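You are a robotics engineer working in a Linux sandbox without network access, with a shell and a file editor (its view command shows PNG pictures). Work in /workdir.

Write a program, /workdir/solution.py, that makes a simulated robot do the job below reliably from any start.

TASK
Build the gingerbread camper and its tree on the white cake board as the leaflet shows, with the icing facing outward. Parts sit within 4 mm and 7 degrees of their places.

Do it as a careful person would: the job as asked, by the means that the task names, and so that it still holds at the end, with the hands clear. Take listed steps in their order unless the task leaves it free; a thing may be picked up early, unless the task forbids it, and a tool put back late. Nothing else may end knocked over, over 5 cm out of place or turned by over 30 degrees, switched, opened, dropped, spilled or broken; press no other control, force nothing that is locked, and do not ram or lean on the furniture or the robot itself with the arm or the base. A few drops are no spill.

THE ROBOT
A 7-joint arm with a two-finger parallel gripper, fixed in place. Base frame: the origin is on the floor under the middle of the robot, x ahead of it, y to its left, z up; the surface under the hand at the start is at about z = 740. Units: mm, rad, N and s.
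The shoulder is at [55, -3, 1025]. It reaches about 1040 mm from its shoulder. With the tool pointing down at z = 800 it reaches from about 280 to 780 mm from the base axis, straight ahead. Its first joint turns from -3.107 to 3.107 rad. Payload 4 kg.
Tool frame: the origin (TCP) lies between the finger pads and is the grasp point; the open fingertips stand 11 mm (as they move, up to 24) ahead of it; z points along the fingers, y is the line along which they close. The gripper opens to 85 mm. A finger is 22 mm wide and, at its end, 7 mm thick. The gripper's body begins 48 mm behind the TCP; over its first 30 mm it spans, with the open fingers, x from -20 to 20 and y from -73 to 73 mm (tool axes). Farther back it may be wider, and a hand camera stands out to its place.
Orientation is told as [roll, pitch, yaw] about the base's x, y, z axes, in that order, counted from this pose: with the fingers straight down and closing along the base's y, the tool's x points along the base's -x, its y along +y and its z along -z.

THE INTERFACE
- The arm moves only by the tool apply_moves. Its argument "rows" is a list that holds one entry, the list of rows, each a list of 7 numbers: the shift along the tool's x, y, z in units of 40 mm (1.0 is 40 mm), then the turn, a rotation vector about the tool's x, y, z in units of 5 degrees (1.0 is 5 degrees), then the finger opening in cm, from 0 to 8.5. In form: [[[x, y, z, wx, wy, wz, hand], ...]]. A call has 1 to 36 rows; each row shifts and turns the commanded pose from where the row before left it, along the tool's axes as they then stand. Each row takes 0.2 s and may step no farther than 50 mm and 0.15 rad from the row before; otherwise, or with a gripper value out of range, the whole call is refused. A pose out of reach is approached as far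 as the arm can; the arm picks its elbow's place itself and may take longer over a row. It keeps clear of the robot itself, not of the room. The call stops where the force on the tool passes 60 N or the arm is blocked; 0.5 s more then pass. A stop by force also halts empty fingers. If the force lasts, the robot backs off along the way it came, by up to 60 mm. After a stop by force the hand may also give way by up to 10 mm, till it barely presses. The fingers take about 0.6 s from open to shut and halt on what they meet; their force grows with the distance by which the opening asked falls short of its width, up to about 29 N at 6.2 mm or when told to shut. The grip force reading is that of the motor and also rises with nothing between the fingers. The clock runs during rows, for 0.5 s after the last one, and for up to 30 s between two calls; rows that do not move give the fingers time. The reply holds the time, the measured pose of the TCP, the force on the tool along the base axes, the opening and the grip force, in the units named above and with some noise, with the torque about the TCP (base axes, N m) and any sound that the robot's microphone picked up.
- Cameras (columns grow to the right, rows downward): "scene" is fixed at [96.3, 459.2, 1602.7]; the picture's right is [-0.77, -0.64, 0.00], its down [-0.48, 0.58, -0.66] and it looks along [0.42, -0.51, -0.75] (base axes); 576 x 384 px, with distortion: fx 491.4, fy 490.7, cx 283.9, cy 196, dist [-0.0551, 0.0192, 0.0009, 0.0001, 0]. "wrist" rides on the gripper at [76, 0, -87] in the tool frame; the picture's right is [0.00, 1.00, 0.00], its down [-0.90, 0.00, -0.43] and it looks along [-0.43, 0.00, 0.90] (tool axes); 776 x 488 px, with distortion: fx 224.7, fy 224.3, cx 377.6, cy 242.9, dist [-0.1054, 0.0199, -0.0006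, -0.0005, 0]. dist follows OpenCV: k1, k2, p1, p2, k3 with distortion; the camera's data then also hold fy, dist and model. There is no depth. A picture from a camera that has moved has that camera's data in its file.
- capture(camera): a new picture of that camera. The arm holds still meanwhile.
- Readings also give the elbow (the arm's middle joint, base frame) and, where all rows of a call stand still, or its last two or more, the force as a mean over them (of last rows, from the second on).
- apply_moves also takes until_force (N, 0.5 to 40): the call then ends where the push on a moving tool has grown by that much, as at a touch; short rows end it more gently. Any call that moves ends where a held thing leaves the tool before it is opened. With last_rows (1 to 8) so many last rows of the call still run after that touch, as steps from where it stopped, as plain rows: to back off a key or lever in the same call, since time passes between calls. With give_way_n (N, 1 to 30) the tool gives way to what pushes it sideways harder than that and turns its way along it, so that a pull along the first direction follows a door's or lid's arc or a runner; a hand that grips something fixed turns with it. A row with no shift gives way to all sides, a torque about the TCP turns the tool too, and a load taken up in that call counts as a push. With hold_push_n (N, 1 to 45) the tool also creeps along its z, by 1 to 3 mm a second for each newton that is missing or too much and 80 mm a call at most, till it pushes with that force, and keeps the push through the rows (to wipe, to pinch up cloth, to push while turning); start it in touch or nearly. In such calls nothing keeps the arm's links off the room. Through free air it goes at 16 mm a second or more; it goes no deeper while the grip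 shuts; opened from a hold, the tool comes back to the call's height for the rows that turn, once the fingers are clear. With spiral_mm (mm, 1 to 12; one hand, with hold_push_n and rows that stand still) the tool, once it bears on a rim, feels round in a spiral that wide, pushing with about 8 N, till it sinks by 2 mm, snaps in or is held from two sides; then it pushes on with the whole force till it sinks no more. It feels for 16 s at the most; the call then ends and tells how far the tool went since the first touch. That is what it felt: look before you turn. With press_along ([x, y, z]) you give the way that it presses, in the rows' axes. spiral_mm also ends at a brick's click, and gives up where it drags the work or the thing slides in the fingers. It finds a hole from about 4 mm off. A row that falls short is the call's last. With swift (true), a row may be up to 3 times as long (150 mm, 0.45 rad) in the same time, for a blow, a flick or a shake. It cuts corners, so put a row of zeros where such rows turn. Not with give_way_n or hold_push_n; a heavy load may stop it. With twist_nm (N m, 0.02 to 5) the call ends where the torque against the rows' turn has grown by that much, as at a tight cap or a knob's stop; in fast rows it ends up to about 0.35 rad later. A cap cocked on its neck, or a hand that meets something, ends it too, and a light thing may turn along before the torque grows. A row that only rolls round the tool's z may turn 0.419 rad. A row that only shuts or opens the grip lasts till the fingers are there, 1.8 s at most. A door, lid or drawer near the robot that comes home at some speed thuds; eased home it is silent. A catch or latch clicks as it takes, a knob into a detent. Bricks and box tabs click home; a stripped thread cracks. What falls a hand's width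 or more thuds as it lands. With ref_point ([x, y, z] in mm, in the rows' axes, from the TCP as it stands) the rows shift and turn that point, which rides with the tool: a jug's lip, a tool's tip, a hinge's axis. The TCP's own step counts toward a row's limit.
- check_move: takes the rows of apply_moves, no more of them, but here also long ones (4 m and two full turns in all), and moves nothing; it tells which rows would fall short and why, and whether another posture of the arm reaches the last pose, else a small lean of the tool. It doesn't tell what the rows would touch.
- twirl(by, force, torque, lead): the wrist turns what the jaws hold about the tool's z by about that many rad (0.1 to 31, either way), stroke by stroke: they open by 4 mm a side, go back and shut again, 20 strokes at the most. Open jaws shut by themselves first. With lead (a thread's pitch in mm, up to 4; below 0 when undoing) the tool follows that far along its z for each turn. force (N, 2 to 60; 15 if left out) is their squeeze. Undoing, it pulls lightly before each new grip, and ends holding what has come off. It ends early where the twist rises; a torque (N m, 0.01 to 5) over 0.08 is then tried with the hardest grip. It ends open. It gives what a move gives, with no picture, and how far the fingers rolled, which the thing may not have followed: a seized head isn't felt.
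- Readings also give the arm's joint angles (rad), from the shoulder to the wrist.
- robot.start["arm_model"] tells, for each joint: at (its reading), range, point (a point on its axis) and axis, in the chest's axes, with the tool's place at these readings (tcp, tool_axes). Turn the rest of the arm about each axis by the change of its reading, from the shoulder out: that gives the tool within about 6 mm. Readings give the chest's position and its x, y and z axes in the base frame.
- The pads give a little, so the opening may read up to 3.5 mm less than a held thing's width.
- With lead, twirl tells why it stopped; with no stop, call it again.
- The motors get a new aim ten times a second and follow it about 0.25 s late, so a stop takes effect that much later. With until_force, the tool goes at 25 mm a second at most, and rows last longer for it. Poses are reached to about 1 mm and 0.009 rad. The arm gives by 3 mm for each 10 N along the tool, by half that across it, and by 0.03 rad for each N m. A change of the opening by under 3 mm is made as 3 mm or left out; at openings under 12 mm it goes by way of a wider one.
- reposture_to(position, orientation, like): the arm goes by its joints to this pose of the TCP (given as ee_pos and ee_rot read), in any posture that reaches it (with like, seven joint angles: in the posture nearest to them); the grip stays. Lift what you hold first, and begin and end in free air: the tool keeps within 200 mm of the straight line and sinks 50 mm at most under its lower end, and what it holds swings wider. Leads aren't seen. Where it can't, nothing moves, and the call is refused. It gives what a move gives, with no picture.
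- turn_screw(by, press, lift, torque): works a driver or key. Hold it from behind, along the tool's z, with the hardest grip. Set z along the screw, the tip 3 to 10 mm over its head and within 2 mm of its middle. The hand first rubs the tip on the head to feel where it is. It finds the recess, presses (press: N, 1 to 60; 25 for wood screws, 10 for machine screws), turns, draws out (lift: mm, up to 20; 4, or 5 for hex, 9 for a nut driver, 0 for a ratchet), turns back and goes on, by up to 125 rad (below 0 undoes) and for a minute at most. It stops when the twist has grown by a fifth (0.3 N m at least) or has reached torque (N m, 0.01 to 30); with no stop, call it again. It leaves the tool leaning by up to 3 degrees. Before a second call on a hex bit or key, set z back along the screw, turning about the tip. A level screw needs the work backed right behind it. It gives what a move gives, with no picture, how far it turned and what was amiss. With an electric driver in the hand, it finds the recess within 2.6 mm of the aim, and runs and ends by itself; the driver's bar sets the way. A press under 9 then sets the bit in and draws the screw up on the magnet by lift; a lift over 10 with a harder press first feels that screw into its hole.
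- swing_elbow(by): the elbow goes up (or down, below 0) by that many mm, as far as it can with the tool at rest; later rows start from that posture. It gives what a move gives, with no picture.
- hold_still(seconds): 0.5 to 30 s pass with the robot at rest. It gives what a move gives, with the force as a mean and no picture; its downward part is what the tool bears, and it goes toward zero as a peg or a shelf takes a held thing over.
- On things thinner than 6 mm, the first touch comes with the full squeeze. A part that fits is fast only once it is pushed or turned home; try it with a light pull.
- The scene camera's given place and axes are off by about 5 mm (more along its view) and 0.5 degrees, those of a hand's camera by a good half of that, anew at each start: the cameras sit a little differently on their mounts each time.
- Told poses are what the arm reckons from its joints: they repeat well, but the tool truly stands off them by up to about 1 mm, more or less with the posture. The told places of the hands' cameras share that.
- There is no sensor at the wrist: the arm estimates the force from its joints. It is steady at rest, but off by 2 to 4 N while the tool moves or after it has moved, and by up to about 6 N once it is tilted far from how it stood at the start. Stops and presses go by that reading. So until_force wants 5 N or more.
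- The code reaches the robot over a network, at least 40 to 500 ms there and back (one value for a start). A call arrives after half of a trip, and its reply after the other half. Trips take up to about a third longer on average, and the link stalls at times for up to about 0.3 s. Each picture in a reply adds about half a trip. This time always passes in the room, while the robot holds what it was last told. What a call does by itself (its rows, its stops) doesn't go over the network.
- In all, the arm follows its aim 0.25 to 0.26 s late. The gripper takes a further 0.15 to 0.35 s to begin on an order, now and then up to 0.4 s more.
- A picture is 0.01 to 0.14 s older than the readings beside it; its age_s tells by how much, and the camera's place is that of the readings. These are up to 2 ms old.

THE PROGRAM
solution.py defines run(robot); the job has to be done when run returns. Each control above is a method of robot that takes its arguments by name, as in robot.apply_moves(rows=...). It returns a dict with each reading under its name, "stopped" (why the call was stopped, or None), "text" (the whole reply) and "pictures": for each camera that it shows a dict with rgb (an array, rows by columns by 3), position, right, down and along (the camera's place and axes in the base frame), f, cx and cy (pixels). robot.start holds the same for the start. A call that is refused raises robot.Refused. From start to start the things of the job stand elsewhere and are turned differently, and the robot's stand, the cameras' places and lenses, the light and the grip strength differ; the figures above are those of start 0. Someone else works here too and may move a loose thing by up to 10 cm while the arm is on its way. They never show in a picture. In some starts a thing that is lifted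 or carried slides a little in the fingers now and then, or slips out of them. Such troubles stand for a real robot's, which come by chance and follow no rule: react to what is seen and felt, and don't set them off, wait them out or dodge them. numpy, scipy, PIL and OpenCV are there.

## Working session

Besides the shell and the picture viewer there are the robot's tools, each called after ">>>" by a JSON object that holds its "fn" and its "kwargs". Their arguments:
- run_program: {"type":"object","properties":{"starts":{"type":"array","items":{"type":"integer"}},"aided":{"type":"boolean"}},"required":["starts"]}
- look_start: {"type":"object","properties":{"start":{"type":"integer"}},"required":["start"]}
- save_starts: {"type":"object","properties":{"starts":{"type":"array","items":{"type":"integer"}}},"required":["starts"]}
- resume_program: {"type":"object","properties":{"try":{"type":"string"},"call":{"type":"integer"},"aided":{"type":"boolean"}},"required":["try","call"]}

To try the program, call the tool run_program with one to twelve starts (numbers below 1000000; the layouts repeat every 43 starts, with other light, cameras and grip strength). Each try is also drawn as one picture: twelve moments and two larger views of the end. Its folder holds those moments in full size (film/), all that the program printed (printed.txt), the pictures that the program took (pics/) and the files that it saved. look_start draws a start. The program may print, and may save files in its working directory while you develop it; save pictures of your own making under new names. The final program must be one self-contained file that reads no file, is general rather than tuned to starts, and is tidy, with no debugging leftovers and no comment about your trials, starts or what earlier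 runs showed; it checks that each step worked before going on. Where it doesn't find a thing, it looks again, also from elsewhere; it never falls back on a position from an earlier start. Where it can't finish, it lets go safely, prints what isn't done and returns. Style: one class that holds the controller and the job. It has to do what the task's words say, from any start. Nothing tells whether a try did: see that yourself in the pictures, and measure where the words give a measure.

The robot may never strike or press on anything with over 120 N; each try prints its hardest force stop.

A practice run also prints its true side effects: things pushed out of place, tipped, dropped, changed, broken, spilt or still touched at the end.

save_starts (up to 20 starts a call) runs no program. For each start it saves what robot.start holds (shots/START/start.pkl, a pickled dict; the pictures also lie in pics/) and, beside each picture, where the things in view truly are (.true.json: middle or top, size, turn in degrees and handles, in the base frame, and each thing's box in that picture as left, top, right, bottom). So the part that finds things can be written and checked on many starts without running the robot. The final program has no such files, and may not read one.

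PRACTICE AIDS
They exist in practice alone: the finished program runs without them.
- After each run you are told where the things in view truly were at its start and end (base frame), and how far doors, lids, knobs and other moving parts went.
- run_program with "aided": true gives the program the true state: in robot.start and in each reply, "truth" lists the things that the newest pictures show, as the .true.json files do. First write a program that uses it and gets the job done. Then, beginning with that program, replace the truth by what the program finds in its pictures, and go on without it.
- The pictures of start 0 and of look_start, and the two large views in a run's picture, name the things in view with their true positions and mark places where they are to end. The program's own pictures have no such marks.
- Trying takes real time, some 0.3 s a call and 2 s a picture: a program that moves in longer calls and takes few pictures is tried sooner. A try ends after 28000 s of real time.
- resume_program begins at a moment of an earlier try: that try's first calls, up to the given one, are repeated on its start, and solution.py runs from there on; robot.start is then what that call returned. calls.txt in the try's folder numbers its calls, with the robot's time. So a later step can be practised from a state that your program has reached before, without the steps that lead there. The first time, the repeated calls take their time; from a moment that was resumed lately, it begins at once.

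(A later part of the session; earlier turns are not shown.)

```bash
cd /workdir; sed -n 1,420p src/c_job.py
```

```text
def log(*words): print(*words, file=open("log.txt", "a"))  #DBG

BOARD, LARGE, SMALL, ROOF, HAND = "cake board", "large holder", "small holder", "roof", "hand"
CLEAR_LEVEL = TABLE + 152.0
WORK_AREA = [np.array([x, y]) for x in (100.0, 600.0) for y in (-750.0, -250.0, 250.0)]
LEVEL_TOOL = np.diag([-1.0, 1.0, -1.0])

# The leaflet's steps in their order: name, shape, where it waits, where it goes, and the turns
# about the upright that leave it as good.
STEPS = [
    ("first wheel", "wheel", (SMALL, pose(-46, -10, 8.5)), (BOARD, pose(-59, 52.5, 8.5, 180)), (0, 180)),
    ("second wheel", "wheel", (SMALL, pose(46, -10, 8.5)), (BOARD, pose(-59, -52.5, 8.5)), (0, 180)),
    ("rear wall", "end wall", (LARGE, pose(48, 75)), (BOARD, pose(-99, 0, 0, -90)), (0,)),
    ("front wall", "end wall", (LARGE, pose(-48, 75)), (BOARD, pose(25, 0, 0, 90)), (0,)),
    ("window side", "window side", (LARGE, pose(yaw=180)), (BOARD, pose(-37, 37, 0, 180)), (0,)),
    ("door side", "door side", (LARGE, pose(0, -75)), (BOARD, pose(-37, -37)), (0,)),
    (ROOF, "roof", (None, None), (BOARD, pose(-37, 0, 82)), (0,)),
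    *[(f"{colour} gumdrop", f"{colour} gumdrop", (SMALL, pose(x, -55)), (ROOF, pose(*RINGS[colour], 7)),
       tuple(range(0, 360, 30))) for colour, x in (("yellow", 0), ("green", -55), ("red", 55))],
    ("forked tree", "forked tree", (SMALL, pose(-46, 45)), (BOARD, pose(93, 0)), (0, 180)),
    ("pointed tree", "pointed tree", (SMALL, pose(46, 45, -13)), (BOARD, pose(93, 0, 0, 90)), (0, 180)),
]

# For each sort of part: its width between the fingers, the fingertips' height on it, how far
# under its width the fingers are sent, and how deep it goes into its place.
HOLDS = {"wheel": (44, -6, 1.4, 13), "wall": (7, 43, 0.95, 12), "side": (7, 59, 0.95, 12),
         "roof": (26, 9.5, 2.2, 9), "gumdrop": (16.3, 6.5, 1.0, 4),
         "forked": (7, 42, 0.95, 12), "pointed": (7, 74, 0.95, 72)}


def hand_boxes(opening):
    """Boxes (low and high corners, with y taken without its sign) that hold the hand, camera and wrist."""
    inner, tip = opening / 2, fingertip(opening)
    boxes = [((-11, inner, tip - 38), (11, inner + 8, tip)), ((-14, inner, tip - 45), (14, inner + 24, tip - 30)),
             ((-38, 0, tip - 125), (38, 45, tip - 75)), ((-47, 0, -340), (47, 47, tip - 125)),
             ((30, 0, -125), (103, 25, -70)), ((0, 0, -180), (88, 48, -130))]
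    for back, part in ((45, 0.0), (55, 0.25), (65, 0.5), (75, 0.75), (85, 1.0)):
        width = (1 - part) * (inner + 34) + part * (66 + opening / 12)
        boxes.append(((-20, inner, tip - back - 10 - 15 * part), (20, width, tip - back)))
    return np.array(boxes, float)


def wrap(angle):
    return (angle + np.pi) % (2 * np.pi) - np.pi


class CamperBuilder:
    """Finds the kit, then fetches and seats its parts in the leaflet's order."""

    def __init__(self, robot):
        self.robot = robot
        self.reply = robot.start
        self.bias, self.pose_pairs = np.zeros(3), []
        self.aim = self.tool()
        self.opening = min(85.0, float(robot.start["grip_width"]))
        self.correction = np.eye(4)
        joints = np.array(robot.start["arm_model"]["point"], float)
        self.shoulder = np.r_[joints[0, :2], joints[1, 2]] + robot.start["chest position"]
        self.arm_length = np.linalg.norm(joints[3] - joints[1]) + np.linalg.norm(joints[5] - joints[3])
        self.hand_length = np.linalg.norm(robot.start["arm_model"]["tcp"] - joints[5])
        self.things = {name: SimpleNamespace(name=name, kind=kind, shape=SHAPES[kind], host=None, seat=None)
                       for name, kind in ((BOARD, "board"), (LARGE, LARGE), (SMALL, SMALL))}
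        for name, kind, (host, seat), (goal_host, goal), turns in STEPS:
            sort = next(word for word in kind.split() if word in HOLDS)
            width, grip_level, squeeze, entry = HOLDS[sort]
            self.things[name] = SimpleNamespace(
                name=name, kind=kind, sort=sort, shape=SHAPES[kind], host=host, seat=seat, goal_host=goal_host,
                goals=[goal @ pose(yaw=turn) for turn in turns], width=width, grip_level=grip_level,
                squeeze=squeeze, entry=entry, done=False)
        self.parts = [self.things[step[0]] for step in STEPS]

    # ---- moving the arm

    def tool(self):
        result = pose(*(self.reply["ee_pos"] + self.bias))
        result[:3, :3] = Rotation.from_euler("xyz", self.reply["ee_rot"]).as_matrix() @ LEVEL_TOOL
        return result

    def stretch(self, tool):
        """How much longer than the straight arm the way from the shoulder to the wrist is."""
        return np.linalg.norm(tool[:3, 3] - self.hand_length * tool[:3, 2] - self.shoulder) - self.arm_length

    def eased(self, tool):
        """The pose, leaned outward just enough to be well within reach."""
        outward = (tool[:3, 3] - self.shoulder) * (1, 1, 0)
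        lean = Rotation.from_rotvec(np.cross(outward, UP) / np.linalg.norm(outward), degrees=True).as_matrix()
        tool = tool.copy()
        for _ in range(60):
            if self.stretch(tool) < -12:
                break
            tool[:3, :3] = lean @ tool[:3, :3]
        return tool

    def polar(self, tool):
        """Radius, bearing, height, the camera side's heading from the outward way, and the lean."""
        offset = tool[:3, 3] - self.shoulder
        bearing = np.arctan2(offset[1], offset[0])
        axis = np.cross(-UP, tool[:3, 2])
        lean = axis * np.arccos(np.clip(-tool[2, 2], -1, 1)) / (np.linalg.norm(axis) + 1e-12)
        level = Rotation.from_rotvec(-lean).as_matrix() @ tool[:3, :3]
        heading = wrap(np.arctan2(level[1, 0], level[0, 0]) - bearing)
        lean = Rotation.from_euler("z", -bearing).apply(lean)
        return np.array([np.hypot(*offset[:2]), bearing, tool[2, 3], heading, *lean[:2]])

    def from_polar(self, values):
        radius, bearing, height, heading, *lean = values
        return (pose(*self.shoulder[:2], height, np.degrees(bearing))
                @ nudge([radius, 0, 0, *np.degrees(lean), 0]) @ pose(yaw=np.degrees(heading), roll=180))

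    def follow(self, path, **options):
        """Sends a path of near poses as rows; tells why it stopped early, if it did."""
        while path:
            batch, path = path[:36], path[36:]
            steps = [difference(*pair) for pair in zip([self.aim] + batch, batch)]
            rows = [[*(step[:3] / 40).tolist(), *(step[3:] / 5).tolist(), self.opening / 10] for step in steps]
            self.reply, self.aim = self.robot.apply_moves(rows=[rows], **options), batch[-1]
            lag, stopped = difference(self.aim, self.tool()), self.reply["stopped"]
            if "heard" in self.reply["text"]: log("   HEARD", [l for l in self.reply["text"].split("\n") if "heard" in l], self.reply["t"])  #DBG
            if stopped:
                log("   stopped:", self.reply["stopped"], lag.round(1), self.reply["wrist_force"], self.reply["finger_force"])  #DBG
                self.aim = self.tool()
                if "left the tool" not in stopped or not self.holding():
                    return stopped
                nearest = int(np.argmin([np.linalg.norm(difference(self.aim, target)) for target in batch]))
                path = self.straight(self.aim, batch[nearest], 20.0) + batch[nearest + 1:] + path
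            elif np.linalg.norm(np.array(steps)[:, :3], axis=1).sum() > 40:
                if np.linalg.norm(lag[:3]) > 3.5: log("   lag", lag.round(1), [l for l in self.reply["text"].split("\n") if "reach" in l], self.reply["joint angles"])  #DBG
                self.aim = self.aim @ nudge(0.6 * lag)
        return None

    def straight(self, start, target, stride, turn=6.0):
        step = difference(start, target)
        count = max(1, int(np.ceil(max(np.linalg.norm(step[:3]) / stride, np.linalg.norm(step[3:]) / turn))))
        return [start @ nudge(step * k / count) for k in range(1, count + 1)]

    def line(self, target, stride=25.0, **options):
        return self.follow(self.straight(self.aim, target, stride), **options)

    def settle(self, target):
        """Brings the measured pose onto the target."""
        for _ in range(3):
            error = difference(self.tool(), target)
            if np.linalg.norm(error[:3]) < 0.45 and np.linalg.norm(error[3:]) < 0.3:
                break
            wanted = self.aim @ nudge(0.8 * error)
            self.line(wanted, 4.0)
            self.aim = self.aim @ nudge(0.5 * difference(self.aim, target))

    def clear_height(self):
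        """The TCP height at which the hand and what it holds pass over everything."""
        hang = fingertip(0)
        for thing in self.riders(HAND):
            hang = max(hang, -(moved(thing.seat, thing.shape.corners) @ self.aim[2, :3]).min())
        return CLEAR_LEVEL + hang

    def travel(self, target):
        """Up, round the robot above everything, and down; the wrist never turns through its stop."""
        here, there = self.polar(self.aim), self.polar(target)
        here[3] += 2 * np.pi * np.round((self.reply["joint angles"][6] - here[3]) / (2 * np.pi))
        height = self.clear_height()
        stops = [here, there]
        if np.linalg.norm(target[:2, 3] - self.aim[:2, 3]) > 12 or abs(here[3] - there[3]) > 0.1:
            stops[1:1] = [np.r_[stop[:2], max(stop[2], height), stop[3:]] for stop in (here, there)]
            if abs(here[1] - there[1]) > 0.35 and here[0] + there[0] > 1200:
                stops.insert(2, np.r_[600, (stops[1][1:] + stops[2][1:]) / 2])
        path = [self.aim]
        for first, last in zip(stops, stops[1:]):
            span = np.abs(last - first) / (30, 30 / max(first[0], last[0]), 30, 0.12, 0.08, 0.08)
            count = int(np.ceil(max(np.linalg.norm(span[:3]), span[3] + abs(last[1] - first[1]) / 0.12, *span[4:])))
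            for values in np.linspace(first, last, count + 1)[1:]:
                path += self.straight(path[-1], self.eased(self.from_polar(values)), 40.0, 8.0)
        stopped = self.follow(path[1:] or path)
        if not stopped and abs(self.reply["joint angles"][2]) > 0.9:
            self.reply = self.robot.swing_elbow(by=200)
        return stopped

    def set_fingers(self, opening):
        self.opening = opening
        self.follow([self.aim])

    def grip(self, width, squeeze):
        """Closes onto a part a little further each time, since a full squeeze would crack it."""
        wide = self.opening
        for attempt, shortfall in enumerate([0.45, *(squeeze * np.array([0.82, 0.92, 1.0, 1.05, 1.05]))]):
            self.set_fingers(width - shortfall)
            log(f"   grip asked {width - shortfall:.2f} gap {self.reply['grip_width']} force {self.reply['finger_force']}", self.reply["wrist_force"])  #DBG
            if self.reply["finger_force"] > (1.5 if attempt > 3 else max(2.4, 1.7 * squeeze)):
                return True
            empty = attempt > 1 and self.reply["grip_width"] < width - 0.8
            self.set_fingers(wide)
            if empty:
                break
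        return False

    def holding(self):
        return self.reply["finger_force"] > 0.6

    # ---- what is where

    def where(self, name, tool=None):
        if name == HAND:
            return self.tool() if tool is None else tool
        thing = self.things[name]
        if thing.host is None:
            return thing.seat
        host = self.where(thing.host, tool)
        return None if host is None else host @ thing.seat

    def riders(self, name):
        direct = [thing for thing in self.things.values() if thing.host == name]
        return direct + [rider for thing in direct for rider in self.riders(thing.name)]

    def known(self):
        return [thing for thing in self.things.values() if self.where(thing.name) is not None]

    def clearance(self, tool, opening, spared):
        """The least gap between the hand at this pose and the kit, but for the spared things."""
        points = np.vstack([moved(self.where(thing.name), thing.shape.points[::3])
                            for thing in self.known() if thing.name not in spared])
        points = moved(np.linalg.inv(tool), points[points[:, 2] > tool[2, 3] - 12])
        points[:, 1] = np.abs(points[:, 1])
        return min(np.linalg.norm(np.maximum(np.maximum(low - points, points - high), 0), axis=1).min(initial=99)
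                   for low, high in hand_boxes(opening))

    # ---- seeing

    def match_readings(self, camera):
        """Tells the camera's told place on the tool apart from the steady offset of the TCP's reading."""
        self.pose_pairs.append((shifted(self.tool(), -self.bias), camera))
        tools, cameras = np.array(self.pose_pairs).transpose(1, 0, 2, 3)
        terms = np.vstack([np.c_[tool[:3, :3], np.eye(3)] for tool in tools] + [np.c_[np.zeros((3, 3)), 0.3 * np.eye(3)]])
        values = np.linalg.lstsq(terms, np.r_[(cameras - tools)[:, :3, 3].ravel(), 0, 0, 0], rcond=None)[0]
        mount, self.bias = pose(*values[:3]), values[3:]
        mount[:3, :3] = Rotation.from_matrix((np.linalg.inv(tools) @ cameras)[:, :3, :3]).mean().as_matrix()
        self.mount = mount  #DBG
        return mount

    def look(self):
        reply = self.robot.capture(camera="wrist")
        picture = reply["pictures"]["wrist"]
        self.truth = reply.get("truth")  #DBG
        view = make_view(picture, self.correction)
        view.tool = view.told @ np.linalg.inv(self.match_readings(view.told))
        view.hand = (make_shape(hand_faces(self.reply["grip_width"])), view.tool)
        self.dump(view, picture)  #DBG
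        return view

    def dump(self, view, picture):  #DBG
        import pickle, sys  #DBG
        self.count = getattr(self, "count", 0) + 1  #DBG
        state = {n: (t.host, t.seat) for n, t in self.things.items()}  #DBG
        view.number = self.count  #DBG
        picture = {**picture, "rgb": cv2.imencode(".png", picture["rgb"])[1]}  #DBG
        pickle.dump(dict(picture=picture, reply={k: v for k, v in self.reply.items() if k != "pictures"}, truth=self.truth, state=state, correction=self.correction, tool=view.tool, bias=self.bias, by=sys._getframe(2).f_code.co_name), open(f"v{self.count:03d}.pkl", "wb"))  #DBG

    def refit(self, views, name, freedom, spread, reaches, alone=False, pivot=None):
        """Fits a thing, with what rides on it, along some of the pivot's six freedoms; nothing is changed."""
        known = self.known()
        group = [name] + [rider.name for rider in self.riders(name)]
        chosen = [k for k, thing in enumerate(known) if thing.name in (group[:1] if alone else group)]
        start = self.things[name].seat
        pivot = start if pivot is None else pivot
        offset = np.linalg.inv(pivot) @ start

        def seat_for(values):
            step = np.zeros(6)
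            step[freedom] = values
            return pivot @ nudge(step) @ offset

        def arrange(values, view):
            self.things[name].seat = seat_for(values)
            bodies = [(thing.shape, self.where(thing.name, view.tool)) for thing in known]
            self.things[name].seat = start
            return view.camera, bodies

        fit = fit_edges(views, arrange, chosen, spread, reaches)
        fit.seat = seat_for(fit.values)
        fit.colour, fit.area = agreement(views[-1], arrange(fit.values, views[-1])[1], chosen)
        log(f"   v{getattr(views[-1], 'number', 0)} fit {name}: {fit.values.round(2)} +-{fit.doubt.round(2)} share {fit.share:.2f} n {fit.count} colour {fit.colour:.2f} area {fit.area}")  #DBG
        return fit

    def search(self, view, name, centres, radius):
        """The best pose for a thing on the table around these centres, and how well it fits."""
        level = TABLE if name == ROOF else TABLE + BASE_HEIGHT
        thing = self.things[name]
        bodies = [(thing.shape, np.eye(4))] + [(rider.shape, rider.seat) for rider in self.things.values()
                                               if rider.host == name]
        found = [item for centre in centres for item in sweep(view, bodies, level, centre, radius)]
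        best, best_merit = None, 0.0
        for _, guess in sorted(found, key=lambda item: -item[0])[:8]:
            def arrange(values, view, guess=guess):
                frame = guess @ pose(values[0], values[1], 0, values[2])
                return view.camera, [(shape, frame @ seat) for shape, seat in bodies]

            fit = fit_edges([view], arrange, range(len(bodies)), [20, 20, 10], [8, 5, 3, 2] if view.hand else [5, 3, 2])
            arranged = arrange(fit.values, view)[1]
            merit = fit.share * agreement(view, arranged, range(len(bodies)))[0] * min(1.0, fit.count / 150)
            if merit > best_merit:
                best, best_merit = arranged[0][1], merit
        log(f"   search {name}: {None if best is None else difference(np.eye(4), best).round(1)} merit {best_merit:.2f}")  #DBG
        return best, best_merit

    def view_pose(self, spot, height, heading):
        """A tool pose that has the camera this high over the table, nearly above the spot."""
        bearing = np.arctan2(*(spot[:2] - self.shoulder[:2])[::-1])
        tool = pose(*spot[:2], TABLE + height, np.degrees(bearing) + heading, roll=180) @ pose(-60, 0, 87)
        for _ in range(3):
            leaned = self.eased(tool)
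            camera = moved(leaned, [60, 0, -87])
            tool[:2, 3] += 0.5 * (spot[:2] - camera[:2]) * (np.linalg.norm(tool[:2, 3] - self.shoulder[:2]) < 740)
        return self.eased(tool)

    def find(self, name, hint=None):
        """Finds a thing that stands on the table: near the hint, by the scene camera, then all over."""
        def spots():
            if hint is not None:
                yield hint[:2], 300, 90
            guess, merit = self.search(make_view(self.robot.capture(camera="scene")["pictures"]["scene"]),
                                       name, WORK_AREA, 260)
            if merit > 0.2:
                yield guess[:2, 3], 300, -90
                yield guess[:2, 3], 380, 90
            for bearing in np.radians([-45, -75, -15, 15, -100]):
                yield self.shoulder[:2] + 560 * np.array([np.cos(bearing), np.sin(bearing)]), 420, 90

        self.things[name].seat = None
        for spot, height, heading in spots():
            for _ in range(2):
                self.travel(self.view_pose(spot, height, heading))
                guess, merit = self.search(self.look(), name, [spot], 0.7 * height)
                if merit < 0.3:
                    break
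                if merit > 0.42 and np.linalg.norm(guess[:2, 3] - spot) < 110:
                    self.things[name].host, self.things[name].seat = None, guess
                    return
                spot, height = guess[:2, 3], 300
        raise RuntimeError(f"the {name} was not found")

    def track(self, view, name):
        """Updates where a thing stands from a picture; false if it does not show near its known place."""
        fit = self.refit([view], name, [0, 1, 5], [10, 10, 5], [8, 5, 3, 2])
        if fit.share < 0.5 or fit.colour < 0.4 or fit.count < 30:
            return False
        if fit.doubt.max() > 0.35:
            if np.abs(fit.values).max() > 3:
                return False
            fit = self.refit([view], name, [0, 1, 5], [0.5, 0.5, 0.2], [3, 2])
        self.things[name].seat = fit.seat
        return True

    def support_under(self, origin, ray, height):
        """Where a ray passes this high over the first top under it, and the thing with that top."""
        for name, top, half in ((ROOF, 7, (73, 50)), (SMALL, 0, (90, 75)), (LARGE, 0, (95, 100)), (BOARD, 0, (140, 85))):
            frame = self.where(name)
            point = origin + ray * (frame[2, 3] + top + height - origin[2]) / ray[2]
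            if (np.abs(moved(np.linalg.inv(frame), point)[:2]) < half).all():
                return point, name
        return origin + ray * (TABLE + height - origin[2]) / ray[2], None

    def spot_gumdrop(self, view, part):
        """Looks for a gumdrop among the blobs of its colour; true if it was found."""
        suits = likeness(view)[COLOUR_INDEX[part.kind.split()[0]]]
        _, _, stats, centres = cv2.connectedComponentsWithStats((suits > 0.5).astype(np.uint8))
        eye, best = view.camera[:3, 3], (0.4, part.host, part.seat)
        for area, (column, row) in zip(stats[1:, cv2.CC_STAT_AREA], centres[1:].round().astype(int)):
            ray = view.camera[:3, :3] @ pixel_rays(view)[row, column]
            if area < 20 or ray[2] > -0.3:
                continue
            point, host = self.support_under(eye, ray, 10)
            if not 0.3 < area / (17 * view.matrix[0, 0] / ((point - eye) @ view.camera[:3, 2])) ** 2 < 2:
                continue
            part.host, part.seat = host, pose(*(point - 10 * UP))
            if host:
                part.seat = np.linalg.inv(self.where(host)) @ part.seat
            fit = self.refit([view], part.name, [0, 1], [4, 4], [4, 3, 2])
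            if fit.colour * (0.5 + 0.5 * fit.share) > best[0]:
                best = fit.colour * (0.5 + 0.5 * fit.share), host, fit.seat
        _, part.host, part.seat = best
        return best[0] > 0.4

    def sight(self, view, part):
        """Updates a part and what it stands on from a picture; false if it is not near its known place."""
        ground = self.ground_of(part.name)
        if part.sort == "gumdrop":
            if ground != part.name and not self.track(view, ground):
                return False
            fit = self.refit([view], part.name, [0, 1], [3, 3], [6, 4, 3, 2])
            if fit.colour > 0.6:
                part.seat = fit.seat
            return fit.colour > 0.6
        if not self.track(view, ground):
            return False
        if part.sort == "roof":
            return ground == ROOF or self.track(view, ROOF)
        return self.refit([view], part.name, [0, 1], [1, 1], [3, 2]).colour > 0.45

    def locate(self, part):
        """Looks for a part that is not where it was."""
        last = self.where(part.name)[:2, 3]
        ground = self.ground_of(part.name)
        for height, heading in ((280, 90), (280, -60), (400, 0)):
            self.travel(self.view_pose(last, height, heading))
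            view = self.look()
            if part.sort == "gumdrop" and ground == part.name:
                pass
            elif not self.track(view, ground):
                self.find(ground, self.where(ground)[:2, 3])
                return
            if self.sight(view, part) or part.sort == "gumdrop" and self.spot_gumdrop(view, part):
                return
        raise RuntimeError(f"the {part.name} was not found")

    def calibrate(self):
        """Finds the wrist camera's true place on its mount from views of the board at several turns."""
        board = self.things[BOARD]
        views = []
        for along, height, heading in ((0, 270, 135), (-50, 240, 60), (40, 240, -10), (-40, 240, -75), (20, 260, -140)):
            self.travel(self.view_pose(moved(board.seat, [along, 0, 0]), height, heading))
            views.append(self.look())
```

```bash
cd /workdir; sed -n 420,600p src/c_job.py; cat dev/replay.py dev/lib.py dev/judge.py; cat tmp/g1.py tmp/g2.py; ls runs | tail -60; du -sh runs; df -h . | tail -1
```

```text
            views.append(self.look())

        def arrange(values, view):
            return view.told @ nudge(values[:6]), [(board.shape, board.seat @ pose(*values[6:8], 0, values[8]))]

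        fit = fit_edges(views, arrange, [0], [4, 4, 5, 0.5, 0.5, 0.5, 15, 15, 5], [16, 12, 8, 5, 3, 2, 2])
        log("calibration", fit.values.round(2), fit.doubt.round(2), fit.share)  #DBG
        if fit.share < 0.9:
            return False
        self.correction, board.seat = nudge(fit.values[:6]), arrange(fit.values, views[0])[1][0][1]
        return True

    # ---- the job

    def width_of(self, part, grasp):
        return part.width + (8 if part.kind == "roof" and abs(grasp[0, 1]) > 0.5 else 0)

    def grasp_pose(self, part, heading, pitch):
        """The tool's pose on a part, with the camera's side raised by the pitch."""
        dip = 11 * np.sin(np.radians(pitch))
        tips = pose(yaw=heading) @ pose(dip * (part.kind == "roof"), 0, part.grip_level + dip)
        return tips @ pose(pitch=-pitch, roll=180) @ pose(z=-fingertip(part.width))

    def awkwardness(self, part, tool, rise):
        """A cost for working on the part with the tool at this pose and up to rise above it."""
        stretch = max(self.stretch(tool), self.stretch(shifted(tool, rise * UP)))
        gap = self.clearance(tool, part.width + 14, [part.name])
        turn = abs(self.polar(tool)[3])
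        cramp = max(0, -400 - self.stretch(tool))
        return (cramp * 0.3 + max(0, cramp - 50) * 5 + max(0, stretch + 16) * 0.5 + max(0, stretch + 5) * 20 + max(0, 6 - gap) * 3 + 30 * (gap < 1)
                + 0.2 * turn + 40 * max(0, turn - 2.5))

    def plan(self, part, goals):
        """The cheapest way to take the part to one of the goals: cost, grasp, sideways lean and goal."""
        start = self.where(part.name)
        headings = {"roof": (0, 180, 90, 270), "wheel": (90, 270), "gumdrop": range(0, 360, 30)}.get(part.sort, (0, 180))
        pitches = (0, 10, 20, 30, 38, 46, 54) if part.kind == "roof" else (0, 10, 20, 30) if len(headings) == 2 else (0,)
        options = []
        for heading in headings:
            for pitch in pitches:
                grasp = self.grasp_pose(part, heading, pitch)
                taking = min((self.awkwardness(part, start @ grasp @ pose(roll=lean), 18) + 1.5 * abs(lean), lean)
                             for lean in (0, -1.5, 1.5))
                putting = min((self.awkwardness(part, goal @ grasp, 25), k) for k, goal in enumerate(goals))
                cost = taking[0] + putting[0] + pitch / 8 + (part.kind == "roof" and heading % 180 != 0)
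                options.append((cost, grasp, taking[1], putting[1], heading, pitch))
        best = min(options, key=lambda option: option[0])
        log(f"   plan {part.name}: cost {best[0]:.1f} heading {best[4]} pitch {best[5]} lean {best[2]} goal {best[3]} stretch {self.stretch(start @ best[1]):.0f} {self.stretch(goals[best[3]] @ best[1]):.0f}")  #DBG
        return best[:4]

    def ground_of(self, name):
        """The thing on the table that carries this one."""
        while self.things[name].host is not None:
            name = self.things[name].host
        return name

    def rise_of(self, part):
        """How far the hand rises from its grasp until the fingertips are well over the part."""
        return part.shape.corners[:, 2].max() - part.grip_level + 22

    def pick(self, part, grasp, lean):
        """Takes a part and lifts it a little; false if it had moved or did not come along."""
        width = self.width_of(part, grasp)
        self.opening = width + 14
        planned = self.where(part.name)
        hover = self.eased(shifted(planned @ grasp, self.rise_of(part) * UP))
        self.travel(hover)
        if not self.sight(self.look(), part):
            self.locate(part)
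            return False
        if np.abs(difference(planned, self.where(part.name))).max() > 2.5:
            return False
        target = self.where(part.name) @ grasp @ pose(roll=lean)
        if self.line(shifted(target, 18 * UP), 6.0, until_force=10) or self.line(target, 4.0, until_force=10):
            self.line(hover, 8.0)
            return False
        self.settle(target)
        fit = self.refit([self.look()], part.name, [0, 1], [2, 2], [5, 3, 2])
        aside = (np.linalg.inv(grasp[:3, :3]) @ np.r_[fit.values, 0])[1]
        if fit.colour < 0.4 or abs(aside) > 2.5:
            self.line(hover, 8.0)
            return False
        if abs(aside) > 0.8:
            self.settle(target @ pose(y=aside))
        if not self.grip(width, part.squeeze):
            self.line(hover, 8.0)
            return False
        log("   closed", self.reply["grip_width"], self.reply["finger_force"], self.reply["wrist_force"], difference(target, self.tool()).round(2))  #DBG
        source, miss = (part.host, part.seat), difference(self.tool(), target)
        part.host, part.seat = HAND, nudge(miss * (1, 0, 1, 0, 0, 0)) @ np.linalg.inv(grasp)
        self.measure_held(self.look(), part)
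        self.line(shifted(self.aim, 18 * UP), 3.0)
        log("   lifted", self.reply["grip_width"], self.reply["finger_force"], self.reply["wrist_force"])  #DBG
        self.measure_held(self.look(), part)
        if not self.holding():
            log("   LOST at lift")  #DBG
            part.host, part.seat = source
            self.set_fingers(width + 14)
            self.line(shifted(hover, 18 * UP), 8.0)
        return part.host == HAND

    def measure_held(self, view, part):
        """Updates how a part lies in the fingers."""
        if part.sort == "roof":
            fit = self.refit([view], part.name, [0, 1, 2, 4, 5], [3, 0.5, 3, 4, 0.5], [8, 5, 3, 2], pivot=pose(z=15))
            if fit.share > 0.6:
                part.seat = fit.seat
        else:
            self.refit([view], part.name, [0, 1, 2, 4], [3, 0.5, 3, 4], [6, 4, 3, 2], pivot=pose(z=15))

    def place(self, part, host, goal):
        ground = self.ground_of(host)
        outward = pose(y=-2.5 * (part.sort == "side"))
        for rise in (90 if part.sort == "side" else part.entry + 25, part.entry + 4):
            self.travel(shifted(self.where(host) @ goal @ outward @ np.linalg.inv(part.seat), rise * UP))
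            view = self.look()
            if not self.holding():
                log("   LOST on the way")  #DBG
                for heading in (90, -60):  #DBG
                    self.travel(self.view_pose(self.where(BOARD)[:2, 3], 400, heading)); self.look()  #DBG
                raise RuntimeError(f"the {part.name} slipped out")
            if not self.track(view, ground):
                self.find(ground, self.where(ground)[:2, 3])
                return False
            if host != ground:
                self.track(view, host)
            self.measure_held(view, part)
        target = self.where(host) @ goal @ np.linalg.inv(part.seat)
        self.line(shifted(target, (part.entry + 3) * UP), 2.0)
        self.settle(shifted(target, (part.entry + 3) * UP))
        self.line(target, 1.5, until_force=12)
        self.settle(target)
        self.measure_held(self.look(), part)
        log("   seated", (self.tool()[:3, 3] - target[:3, 3]).round(2), self.reply["wrist_force"], self.reply["grip_width"], self.reply["finger_force"])  #DBG
        self.set_fingers(self.reply["grip_width"] + 14)
        part.host, part.seat = host, goal
        self.line(self.eased(shifted(target, self.rise_of(part) * UP)), 8.0)
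        self.refit([self.look()], part.name, [0, 1, 2, 3, 4, 5], [3, 3, 3, 3, 3, 3], [6, 4, 3, 2])
        return True

    def install(self, part):
        for _ in range(8):
            if part.host != HAND:
                host, goals = part.goal_host, part.goals
                cost, grasp, lean, choice = self.plan(part, [self.where(host) @ goal for goal in goals])
                if part.kind == "roof" and cost > 5 and part.host is None:
                    host, goals = LARGE, [pose(yaw=turn) for turn in range(0, 360, 20)]
                    cost, grasp, lean, choice = self.plan(part, [self.where(host) @ goal for goal in goals])
                if not self.pick(part, grasp, lean):
                    log("   PICK FAILED")  #DBG
                    continue
            if self.place(part, host, goals[choice]) and host == part.goal_host:
                part.done = True
                return
        raise RuntimeError(f"the {part.name} could not be seated")

    def build(self):
        scene = make_view(self.robot.start["pictures"]["scene"])
        hints = {name: self.search(scene, name, WORK_AREA, 260) for name in (BOARD, LARGE, SMALL, ROOF)}
        for name, (guess, merit) in hints.items():
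            self.find(name, guess[:2, 3] if merit > 0.2 else None)
            if name == BOARD:
                self.calibrate()
        for part in self.parts:
            log("STEP", part.name, self.reply["t"])  #DBG
            self.install(part)
        self.travel(self.view_pose(self.where(BOARD)[:2, 3], 330, 90))
        self.look()  #DBG


def run(robot):
    try:
        CamperBuilder(robot).build()
    except RuntimeError as trouble:
        log("GAVE UP", trouble)  #DBG
        print("Not done:", trouble)
import sys; sys.path.insert(0,'/workdir/dev')
from show import *
import builtins
def log(*a): pass
import lib; lib.log=log
STARTS={}; M0=pose(76.3,0,-86.6,pitch=-25.5)@pose(yaw=90)
def builder(run,n):
    """a CamperBuilder in the state of dump n, and its view"""
    d=loadv(run,n)
    if 0 not in STARTS: STARTS[0]=pickle.load(open('/workdir/shots/0/start.pkl','rb'))
    b=CamperBuilder(SimpleNamespace(start=STARTS[0]))
    b.reply=d['reply']; b.correction=d['correction']
    for k,(h,s) in d['state'].items(): b.things[k].host,b.things[k].seat=h,s
    v=make_view(d['picture'],b.correction); v.tool=d.get('tool',v.told@np.linalg.inv(M0)); b.bias=d.get('bias',np.zeros(3))
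    v.hand=(make_shape(hand_faces(b.reply['grip_width'])), v.tool); v.number=n
    return b,v,d
def bodies_of(b,v): return [(t.shape,b.where(t.name,v.tool)) for t in b.known()]
import sys,glob,os
sys.path.insert(0,'/workdir/dev')
import json,pickle
from PIL import Image
for f in sorted(glob.glob('/workdir/src/[a-z]_*.py')): exec(compile(open(f).read(),f,'exec'))
from geo import load
from truth import truth
def overlay(view,bodies,fitted=None,s=2,crop=None):
    d=render(view,bodies); im=cv2.resize((255*(view.image.clip(0,255)/255)**.7).astype(np.uint8),None,fx=s,fy=s,interpolation=cv2.INTER_CUBIC)
    h=cv2.resize((d.colour[d.label]==COLOUR_INDEX['hand']).astype(np.uint8),None,fx=s,fy=s,interpolation=cv2.INTER_NEAREST)
    im[(cv2.dilate(h,np.ones((3,3)))>h)]=(255,0,255)
    for n in (range(len(bodies)) if fitted is None else fitted):
        e=visible_edges(view,d,n,*bodies[n])
        if not len(e.points): continue
        px=project(view,moved(bodies[n][1],e.points))[0]; off,ok=find_edges(view,px,e,3)
        for p,o,k in zip(px,off,ok):
            q=np.round((p+.5)*s-.5).astype(int); im[q[1]:q[1]+2,q[0]:q[0]+2]=(0,255,255) if k and abs(o)<1.2 else (255,0,0)
    if crop: im=im[crop[1]*s:crop[3]*s,crop[0]*s:crop[2]*s]
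    return im
def tile(ims,W=1560,name='a'):
    rows=[];cur=[];w=0
    for im in ims:
        if w+im.shape[1]>W and cur: rows.append(cur);cur=[];w=0
        cur.append(im);w+=im.shape[1]
    rows.append(cur)
    H=sum(max(i.shape[0] for i in r) for r in rows); out=np.zeros((H,max(sum(i.shape[1] for i in r) for r in rows),3),np.uint8);y=0
    for r in rows:
        x=0
        for i in r: out[y:y+i.shape[0],x:x+i.shape[1]]=i;x+=i.shape[1]
        y+=max(i.shape[0] for i in r)
    Image.fromarray(out).save(f'/workdir/tmp/{name}.png')
MOUNT=pose(76,0,-87)@pose(pitch=-25.5)@pose(yaw=90)
def tposes(s):
    t=truth(s); return {k:pose(v[0],v[1],740 if k=='roof' else 762,np.degrees(v[2])) for k,v in t.items()}
def kit(P):
    L,S=P['large'],P['small']
    return [(SHAPES[n],f) for n,f in [('board',P['board']),('roof',P['roof']),('large holder',L),('door side',L@pose(0,-75)),('window side',L@pose(yaw=180)),('end wall',L@pose(48,75)),('end wall',L@pose(-48,75)),
      ('small holder',S),('wheel',S@pose(46,-10,9)),('wheel',S@pose(-46,-10,9)),('forked tree',S@pose(-46,45)),('pointed tree',S@pose(46,45,-13)),('red gumdrop',S@pose(55,-55)),('yellow gumdrop',S@pose(0,-55)),('green gumdrop',S@pose(-55,-55))]]
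"""judges aided runs from the last truth of each part; also lists notable log lines"""
import sys; sys.path.insert(0,'/workdir/dev')
from ih import *
import re
GOAL={'wheel':[(-59,52.5,771,0,180),(-59,-52.5,771,0,180)],'end wall':[(-99,0,793,-90,360),(25,0,793,90,360)],'window side':[(-37,37,801,180,360)],'door side':[(-37,-37,801,0,360)],
 'roof':[(-37,0,855,0,360)],'yellow':[(13,22,861,0,1)],'green':[(13,-22,861,0,1)],'red gum':[(-87,0,861,0,1)],'forked':[(93,0,792,0,180)],'pointed':[(93,0,809,90,180)]}
for d0 in sorted(sum([glob.glob(f'/workdir/runs/{r}') for r in sys.argv[1:]],[]),key=lambda p:int(p.split('start')[-1])):
    fs=sorted(glob.glob(d0+'/v[0-9]*.pkl')); T=[pickle.load(open(f,'rb'))['truth'] or [] for f in fs]
    B=[t for ts in T for t in ts if 'board' in t['name']]
    bad=[]; worst=0
    if B:
        b=B[-1]; F=np.linalg.inv(pose(*b['centre'][:2],0,b['yaw']))
        for key,gs in GOAL.items():
            for g in gs:
                res=None
                for ts in T[::-1]:
                    c=[t for t in ts if key in t['name'] and (len(gs)==1 or np.linalg.norm(moved(F,t['centre'])-g[:3])<40)]
                    if c: res=c[0]; break
                if res is None: bad.append(f'{key} absent'); continue
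                e=np.linalg.norm(moved(F,res['centre'])-g[:3]); a=abs((res['yaw']-b['yaw']-g[3]+g[4]/2)%g[4]-g[4]/2); tl=0 if key=='wheel' else res['tilt']
                worst=max(worst,e)
                if e>3.5 or a>5 or tl>5: bad.append(f"{key} off {e:.0f} yaw {a:.0f} tilt {tl}")
    L=open(d0+'/log.txt').read().split('\n'); step=''; notes=[]; grips=[]
    for l in L:
        if l.startswith('STEP'): step=' '.join(l.split()[1:-1])
        if re.search('HEARD|LOST|FAILED|GAVE|stopped|lag|NOTE',l): notes.append(f'     [{step}] '+l.strip()[:170])
        m=re.search(r'grip asked (\S+) gap (\S+) force (\S+)',l)
        if m: grips.append(float(m[3]))
    slid=[(n,k,e.round(1).tolist(),t['tilt']) for n,k,by,e,t,r in rows(os.path.basename(d0)) if np.linalg.norm(e)>2.8 or (t['tilt']>3 and k[-5:]!='wheel' and by!='find' and k!='roof')]
    print(os.path.basename(d0),'OK' if B and not bad else 'BAD '+'; '.join(bad),f'worst {worst:.1f} closings {len(grips)} maxF {max(grips,default=0)} views {len(fs)}')
    for n in notes[:10]: print(n)
    if slid: print('     in-hand:',slid[:6])
import sys; sys.path.insert(0,'/workdir/dev')
from replay import *
ims=[]
for run,ns in (('034_start50',(66,67,74,75,82,83)),('034_start53',(66,67,68,74,75,83)),):
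  for n in ns:
    b,v,d=builder(run,n)
    name=['yellow','green','red'][(n-66)//8]+' gumdrop'
    fit=b.refit([v],name,[0,1],[3,3],[6,4,3,2]); b.things[name].seat=fit.seat
    print(run,n,name,fit.values.round(2),fit.doubt.round(2),round(fit.share,2),fit.count)
    bod=bodies_of(b,v); k=[i for i,t in enumerate(b.known()) if t.name==name]
    c=project(v,moved(bod[k[0]][1],[[0,0,10]]))[0][0].round().astype(int)
    ims.append(overlay(v,bod,k,4,(c[0]-32,c[1]-32,c[0]+32,c[1]+32)))
tile(ims)
import sys; sys.path.insert(0,'/workdir/dev')
from replay import *
# residual of the outline by height on the gumdrop, after fitting x, y
res=[]
for run in ('034_start50','034_start53','034_start54','034_start52','034_start51','034_start48','034_start44','026_start2'):
  for n in (66,67,74,75,82,83):
    b,v,d=builder(run,n)
    name=['yellow','green','red'][(n-66)//8]+' gumdrop'
    b.track(v,SMALL)
    b.things[name].seat=[s for s in STEPS if s[0]==name][0][2][1]
    fit=b.refit([v],name,[0,1],[3,3],[6,4,3,2]); b.things[name].seat=fit.seat
    print(name[0],fit.values.round(1),round(fit.share,2),end='; ')
    bod=bodies_of(b,v); k=[i for i,t in enumerate(b.known()) if t.name==name][0]
    e=visible_edges(v,render(v,bod),k,*bod[k]); px,dep=project(v,moved(bod[k][1],e.points)); off,ok=find_edges(v,px,e,3)
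    res+=[(p[2],o*z/v.matrix[0,0],(n-66)//8) for p,o,z,g in zip(e.points,off,dep,ok) if g]
  print()
res=np.array(res)
for lo,hi in ((-1,.3),(.3,3),(3,7),(7,11),(11,15),(15,17.5),(17.5,18.5),(18.5,21)):
    m=(res[:,0]>lo)&(res[:,0]<=hi); print(lo,hi,m.sum(),[np.median(res[m&(res[:,2]==c),1]).round(2) for c in range(3)])
015_start3
015_start4
016_start0
016_start2
016_start3
016_start4
017_start0
018_start4
019_start0
020_start4
021_start0
021_start1
021_start10
021_start5
021_start6
021_start7
021_start8
021_start9
022_start0
023_start10
024_start10
025_start0
025_start1
025_start10
025_start11
025_start12
025_start13
025_start17
025_start7
026_start12
026_start14
026_start15
026_start16
026_start18
026_start19
026_start2
026_start3
026_start4
026_start43
026_start8
026_start9
027_start19
028_start19
029_start19
030_start19
031_start19
032_start19
033_start19
034_start44
034_start45
034_start46
034_start47
034_start48
034_start49
034_start50
034_start51
034_start52
034_start53
034_start54
034_start55
3.8G	runs
/dev/vda        252G  5.2G   76G   7% /
```

View /workdir/start0/pics/000_scene.png

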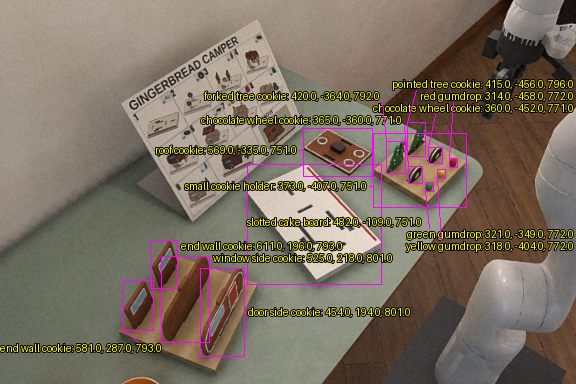

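```bash
cd /workdir; cat dev/show.py dev/ih.py dev/tr.py; tail -60 runs/025_start17/log.txt | cut -c1-200; ls runs/025_start17 | head -20; cat runs/025_start17/printed.txt | tail -5
```

```text
import sys; sys.path.insert(0,'/workdir/dev')
from lib import *
def loadv(run,n):
    d=pickle.load(open(glob.glob(f'/workdir/runs/{run}*')[0]+f'/v{n:03d}.pkl','rb'))
    d['picture']['rgb']=cv2.imdecode(d['picture']['rgb'],1)
    return d
def raw(run,n,crop=(240,150,520,360),s=1.85):
    d=loadv(run,n); im=d['picture']['rgb']
    if crop: im=im[crop[1]:crop[3],crop[0]:crop[2]]
    im=cv2.resize((255*(im/255)**.7).astype(np.uint8),None,fx=s,fy=s,interpolation=cv2.INTER_CUBIC)
    cv2.putText(im,f"{n} {d['by']}",(4,16),0,.55,(255,255,0),1); return im
if __name__=='__main__':
    run=sys.argv[1]; full=sys.argv[2]=='f'
    ns=[int(a) for a in sys.argv[3:]]
    tile([raw(run,n,None,1) if full else raw(run,n) for n in ns])
"""in-hand truth: deviation of the held part from where the program believes it (tool axes), per picture"""
import sys; sys.path.insert(0,'/workdir/dev')
from show import *
CEN={'wheel':0.0,'wall':31.5,'side':39.5,'roof':11.5,'gumdrop':9.75,'forked':30,'pointed':47}
KEY={'wheel':'wheel','wall':'end wall','window side':'window side','door side':'door side','roof':'roof','yellow':'yellow','green':'green','red':'red gum','forked':'forked','pointed':'pointed'}
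def rows(run):
    d0=glob.glob(f'/workdir/runs/{run}')[0]
    for f in sorted(glob.glob(d0+'/v[0-9]*.pkl')):
        d=pickle.load(open(f,'rb')); r=d['reply']
        tool=pose(*r['ee_pos']); tool[:3,:3]=Rotation.from_euler('xyz',r['ee_rot']).as_matrix()@LEVEL_TOOL
        for k,(h,s) in d['state'].items():
            if h!='hand': continue
            c=moved(tool@s,[0,0,next(v for q,v in CEN.items() if q in k)])
            key=next(v for q,v in KEY.items() if q in k)
            ts=[t for t in d['truth'] or [] if key in t['name']]
            if not ts: continue
            t=min(ts,key=lambda t:np.linalg.norm(t['centre']-c))
            yield int(f[-7:-4]),k,d['by'],(t['centre']-c)@tool[:3,:3],t,r
if __name__=='__main__':
    lim=float(sys.argv[1])
    for run in sys.argv[2:]:
        for n,k,by,e,t,r in rows(run):
            tilt=0 if 'wheel' in k else t['tilt']
            if np.linalg.norm(e)>lim or tilt>2: print(run,n,k,by,e.round(1),'tilt',t['tilt'],r['finger_force'],r['grip_width'])
import sys; sys.path.insert(0,'/workdir/dev')
from show import *
run,name,a,b=sys.argv[1],sys.argv[2],int(sys.argv[3]),int(sys.argv[4])
d0=glob.glob(f'/workdir/runs/{run}')[0]
for n in range(a,b+1):
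    try: d=pickle.load(open(f'{d0}/v{n:03d}.pkl','rb'))
    except: break
    for t in d['truth']:
        if name in t['name']: print(n,d['reply']['t'],d['by'],t['name'][:14],t['centre'],t['tilt'],t['yaw'],'tcp',d['reply']['ee_pos'],d['reply']['grip_width'],d['reply']['finger_force'])
   v83 fit cake board: [ 0.01  0.37 -0.01] +-[0.09 0.05 0.04] share 0.76 n 721 colour 0.85 area 35384
   v83 fit roof: [-0.16 -0.05 -0.04] +-[0.1  0.16 0.15] share 0.67 n 216 colour 0.74 area 7415
   v83 fit green gumdrop: [ 3.06 -0.08  0.95  2.94] +-[1.48 0.33 2.5  2.89] share 0.42 n 14 colour 0.66 area 886
   v84 fit green gumdrop: [ 0.87 -0.03  0.98  0.18] +-[1.8  0.3  2.29 3.77] share 0.43 n 15 colour 0.53 area 790
   seated [-0.04 -0.25  0.2 ] [-2.3, -1.0, 0.7] 16.3 3.0
   v85 fit green gumdrop: [ 1.55 -0.29 -0.18  0.28  0.44  0.43] +-[0.82 1.27 2.3  2.57 2.24 2.75] share 0.47 n 26 colour 0.88 area 514
STEP red gumdrop 439.9
   plan red gumdrop: cost 0.0 heading 60 pitch 0 lean 0 goal 9 stretch -190 -246
   v86 fit small holder: [ 0.49 -0.24 -0.03] +-[0.08 0.07 0.07] share 0.74 n 274 colour 0.89 area 45499
   v86 fit red gumdrop: [-0.6  -0.11] +-[0.3  0.33] share 0.71 n 31 colour 0.93 area 565
   v87 fit red gumdrop: [-0.12 -0.4 ] +-[0.2  0.24] share 0.78 n 37 colour 0.91 area 883
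   grip asked 15.85 gap 16.3 force 1.0 [-2.4, -0.4, -0.9]
   grip asked 15.48 gap 16.3 force 3.2 [-2.6, -0.5, -1.9]
   closed 16.3 3.2 [-2.6, -0.5, -1.9] [ 0.05 -0.64 -0.11 -0.11  0.4  -0.01]
   v88 fit red gumdrop: [-0.25 -0.    0.94 -1.59] +-[1.54 0.33 2.12 2.84] share 0.76 n 20 colour 0.76 area 820
   lifted 16.3 3.0 [-2.7, -0.6, -3.0]
   v89 fit red gumdrop: [-0.28 -0.01  1.54 -3.02] +-[1.44 0.29 1.92 2.44] share 0.79 n 22 colour 0.79 area 840
   v90 fit cake board: [ 0.17  0.09 -0.01] +-[0.07 0.04 0.04] share 0.79 n 825 colour 0.87 area 49944
   v90 fit roof: [0.   0.08 0.19] +-[0.07 0.06 0.07] share 0.77 n 581 colour 0.81 area 29505
   v90 fit red gumdrop: [-0.08  0.08  1.09 -1.67] +-[1.63 0.42 2.28 3.29] share 0.46 n 11 colour 0.78 area 850
   v91 fit cake board: [-0.    0.1  -0.01] +-[0.06 0.04 0.04] share 0.77 n 779 colour 0.85 area 58307
   v91 fit roof: [-0.02  0.06 -0.07] +-[0.06 0.05 0.06] share 0.73 n 531 colour 0.80 area 36531
   v91 fit red gumdrop: [ 2.79 -0.02  1.33  0.98] +-[1.44 0.37 2.2  2.52] share 0.40 n 13 colour 0.66 area 880
   v92 fit red gumdrop: [-0.31  0.12 -0.15 -0.14] +-[1.74 0.37 2.28 3.71] share 0.36 n 10 colour 0.66 area 865
   seated [0.14 0.14 0.1 ] [-4.2, 0.9, -1.9] 16.3 3.1
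   v93 fit red gumdrop: [ 1.34 -1.15  0.28 -0.43 -0.97 -0.94] +-[0.66 0.98 2.32 1.9  2.01 2.62] share 0.57 n 35 colour 0.92 area 536
STEP forked tree 474.4
   plan forked tree: cost 0.3 heading 0 pitch 0 lean 0 goal 0 stretch -133 -94
   v94 fit small holder: [-0.57  0.01  0.04] +-[0.1  0.07 0.07] share 0.85 n 276 colour 0.91 area 32474
   v94 fit forked tree: [-0.48 -0.05] +-[0.28 0.15] share 0.78 n 63 colour 0.79 area 883
   v95 fit forked tree: [-0.5   0.18] +-[0.24 0.11] share 0.74 n 59 colour 0.80 area 1730
   grip asked 6.55 gap 6.9 force 3.3 [-1.4, -1.1, 0.4]
   closed 6.9 3.3 [-1.4, -1.1, 0.4] [-0.12  0.02 -0.03  0.06  0.17 -0.16]
   v96 fit forked tree: [ 0.05 -0.29 -0.46 -1.05] +-[1.59 0.21 1.8  1.55] share 0.55 n 24 colour 0.68 area 1675
   lifted 6.9 3.0 [-3.0, -1.2, -1.9]
   v97 fit forked tree: [-0.69 -0.06  0.35 -0.29] +-[1.68 0.19 1.84 1.7 ] share 0.76 n 33 colour 0.68 area 1652
   v98 fit cake board: [ 1.57 -0.38 -0.01] +-[0.12 0.16 0.1 ] share 0.87 n 248 colour 0.85 area 19801
   v98 fit forked tree: [-1.34 -0.05 -0.54  0.69] +-[1.58 0.14 2.06 1.55] share 0.82 n 36 colour 0.64 area 1697
   v99 fit cake board: [0.12 0.44 0.01] +-[0.11 0.18 0.1 ] share 0.94 n 224 colour 0.83 area 21247
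   v99 fit forked tree: [-1.15 -0.02  0.25  0.21] +-[1.61 0.16 1.76 1.66] share 0.88 n 36 colour 0.66 area 1677
   v100 fit forked tree: [-1.38 -0.12 -0.92  0.93] +-[1.63 0.18 2.12 1.56] share 0.80 n 36 colour 0.65 area 1707
   seated [ 0.29 -0.14 -0.  ] [-2.1, -0.2, -0.4] 6.9 3.0
   v101 fit forked tree: [-1.53 -0.42 -0.6   0.15  0.49  0.32] +-[0.67 0.63 2.41 0.52 1.21 0.82] share 0.86 n 62 colour 0.79 area 855
STEP pointed tree 503.3
   plan pointed tree: cost 0.5 heading 0 pitch 0 lean 0 goal 1 stretch -97 -86
   v102 fit small holder: [ 0.24  0.16 -0.03] +-[0.16 0.16 0.15] share 0.72 n 203 colour 0.91 area 16350
   v102 fit pointed tree: [ 0.04 -0.33] +-[0.46 0.21] share 0.62 n 32 colour 0.79 area 711
   v103 fit pointed tree: [-0.22 -0.23] +-[0.37 0.16] share 0.60 n 31 colour 0.81 area 1225
   grip asked 6.55 gap 6.9 force 4.5 [-2.6, 0.1, -1.1]
   closed 6.9 4.5 [-2.6, 0.1, -1.1] [ 0.46 -0.03  0.67  0.23 -0.06  0.1 ]
   v104 fit pointed tree: [ 0.07 -0.08  0.45 -0.33] +-[1.88 0.25 2.25 3.86] share 0.44 n 14 colour 0.73 area 1138
   lifted 6.9 4.2 [-2.3, 0.0, -2.6]
   v105 fit pointed tree: [ 0.69 -0.15  0.15  2.11] +-[1.74 0.24 2.24 1.04] share 0.66 n 29 colour 0.71 area 1316
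   v106 fit cake board: [-1.93 -0.72  0.02] +-[0.09 0.05 0.04] share 0.74 n 1107 colour 0.79 area 29689
   v106 fit pointed tree: [-0.09  0.02  0.53 -0.62] +-[1.7  0.18 2.18 0.96] share 0.92 n 24 colour 0.79 area 1241
   v107 fit cake board: [ 0.2   0.13 -0.03] +-[0.09 0.05 0.05] share 0.70 n 1089 colour 0.80 area 34256
   v107 fit pointed tree: [-0.02  0.01  0.44 -0.67] +-[1.72 0.18 2.21 0.97] share 1.00 n 24 colour 0.77 area 1242
   v108 fit pointed tree: [ 0.21 -0.32  0.27 -0.79] +-[1.75 0.19 2.25 0.99] share 0.97 n 31 colour 0.79 area 1221
   seated [0.22 0.03 0.2 ] [-2.6, 0.6, 2.3] 6.9 4.5
   v109 fit pointed tree: [-1.23  0.18 -0.39  0.06  0.63 -0.16] +-[0.7  1.38 2.73 0.82 0.84 2.22] share 0.90 n 36 colour 0.85 area 745
calls.txt
film
film.png
log.txt
printed.txt
solution.py
v001.pkl
v002.pkl
v003.pkl
v004.pkl
v005.pkl
v006.pkl
v007.pkl
v008.pkl
v009.pkl
v010.pkl
v011.pkl
v012.pkl
v013.pkl
v014.pkl
```

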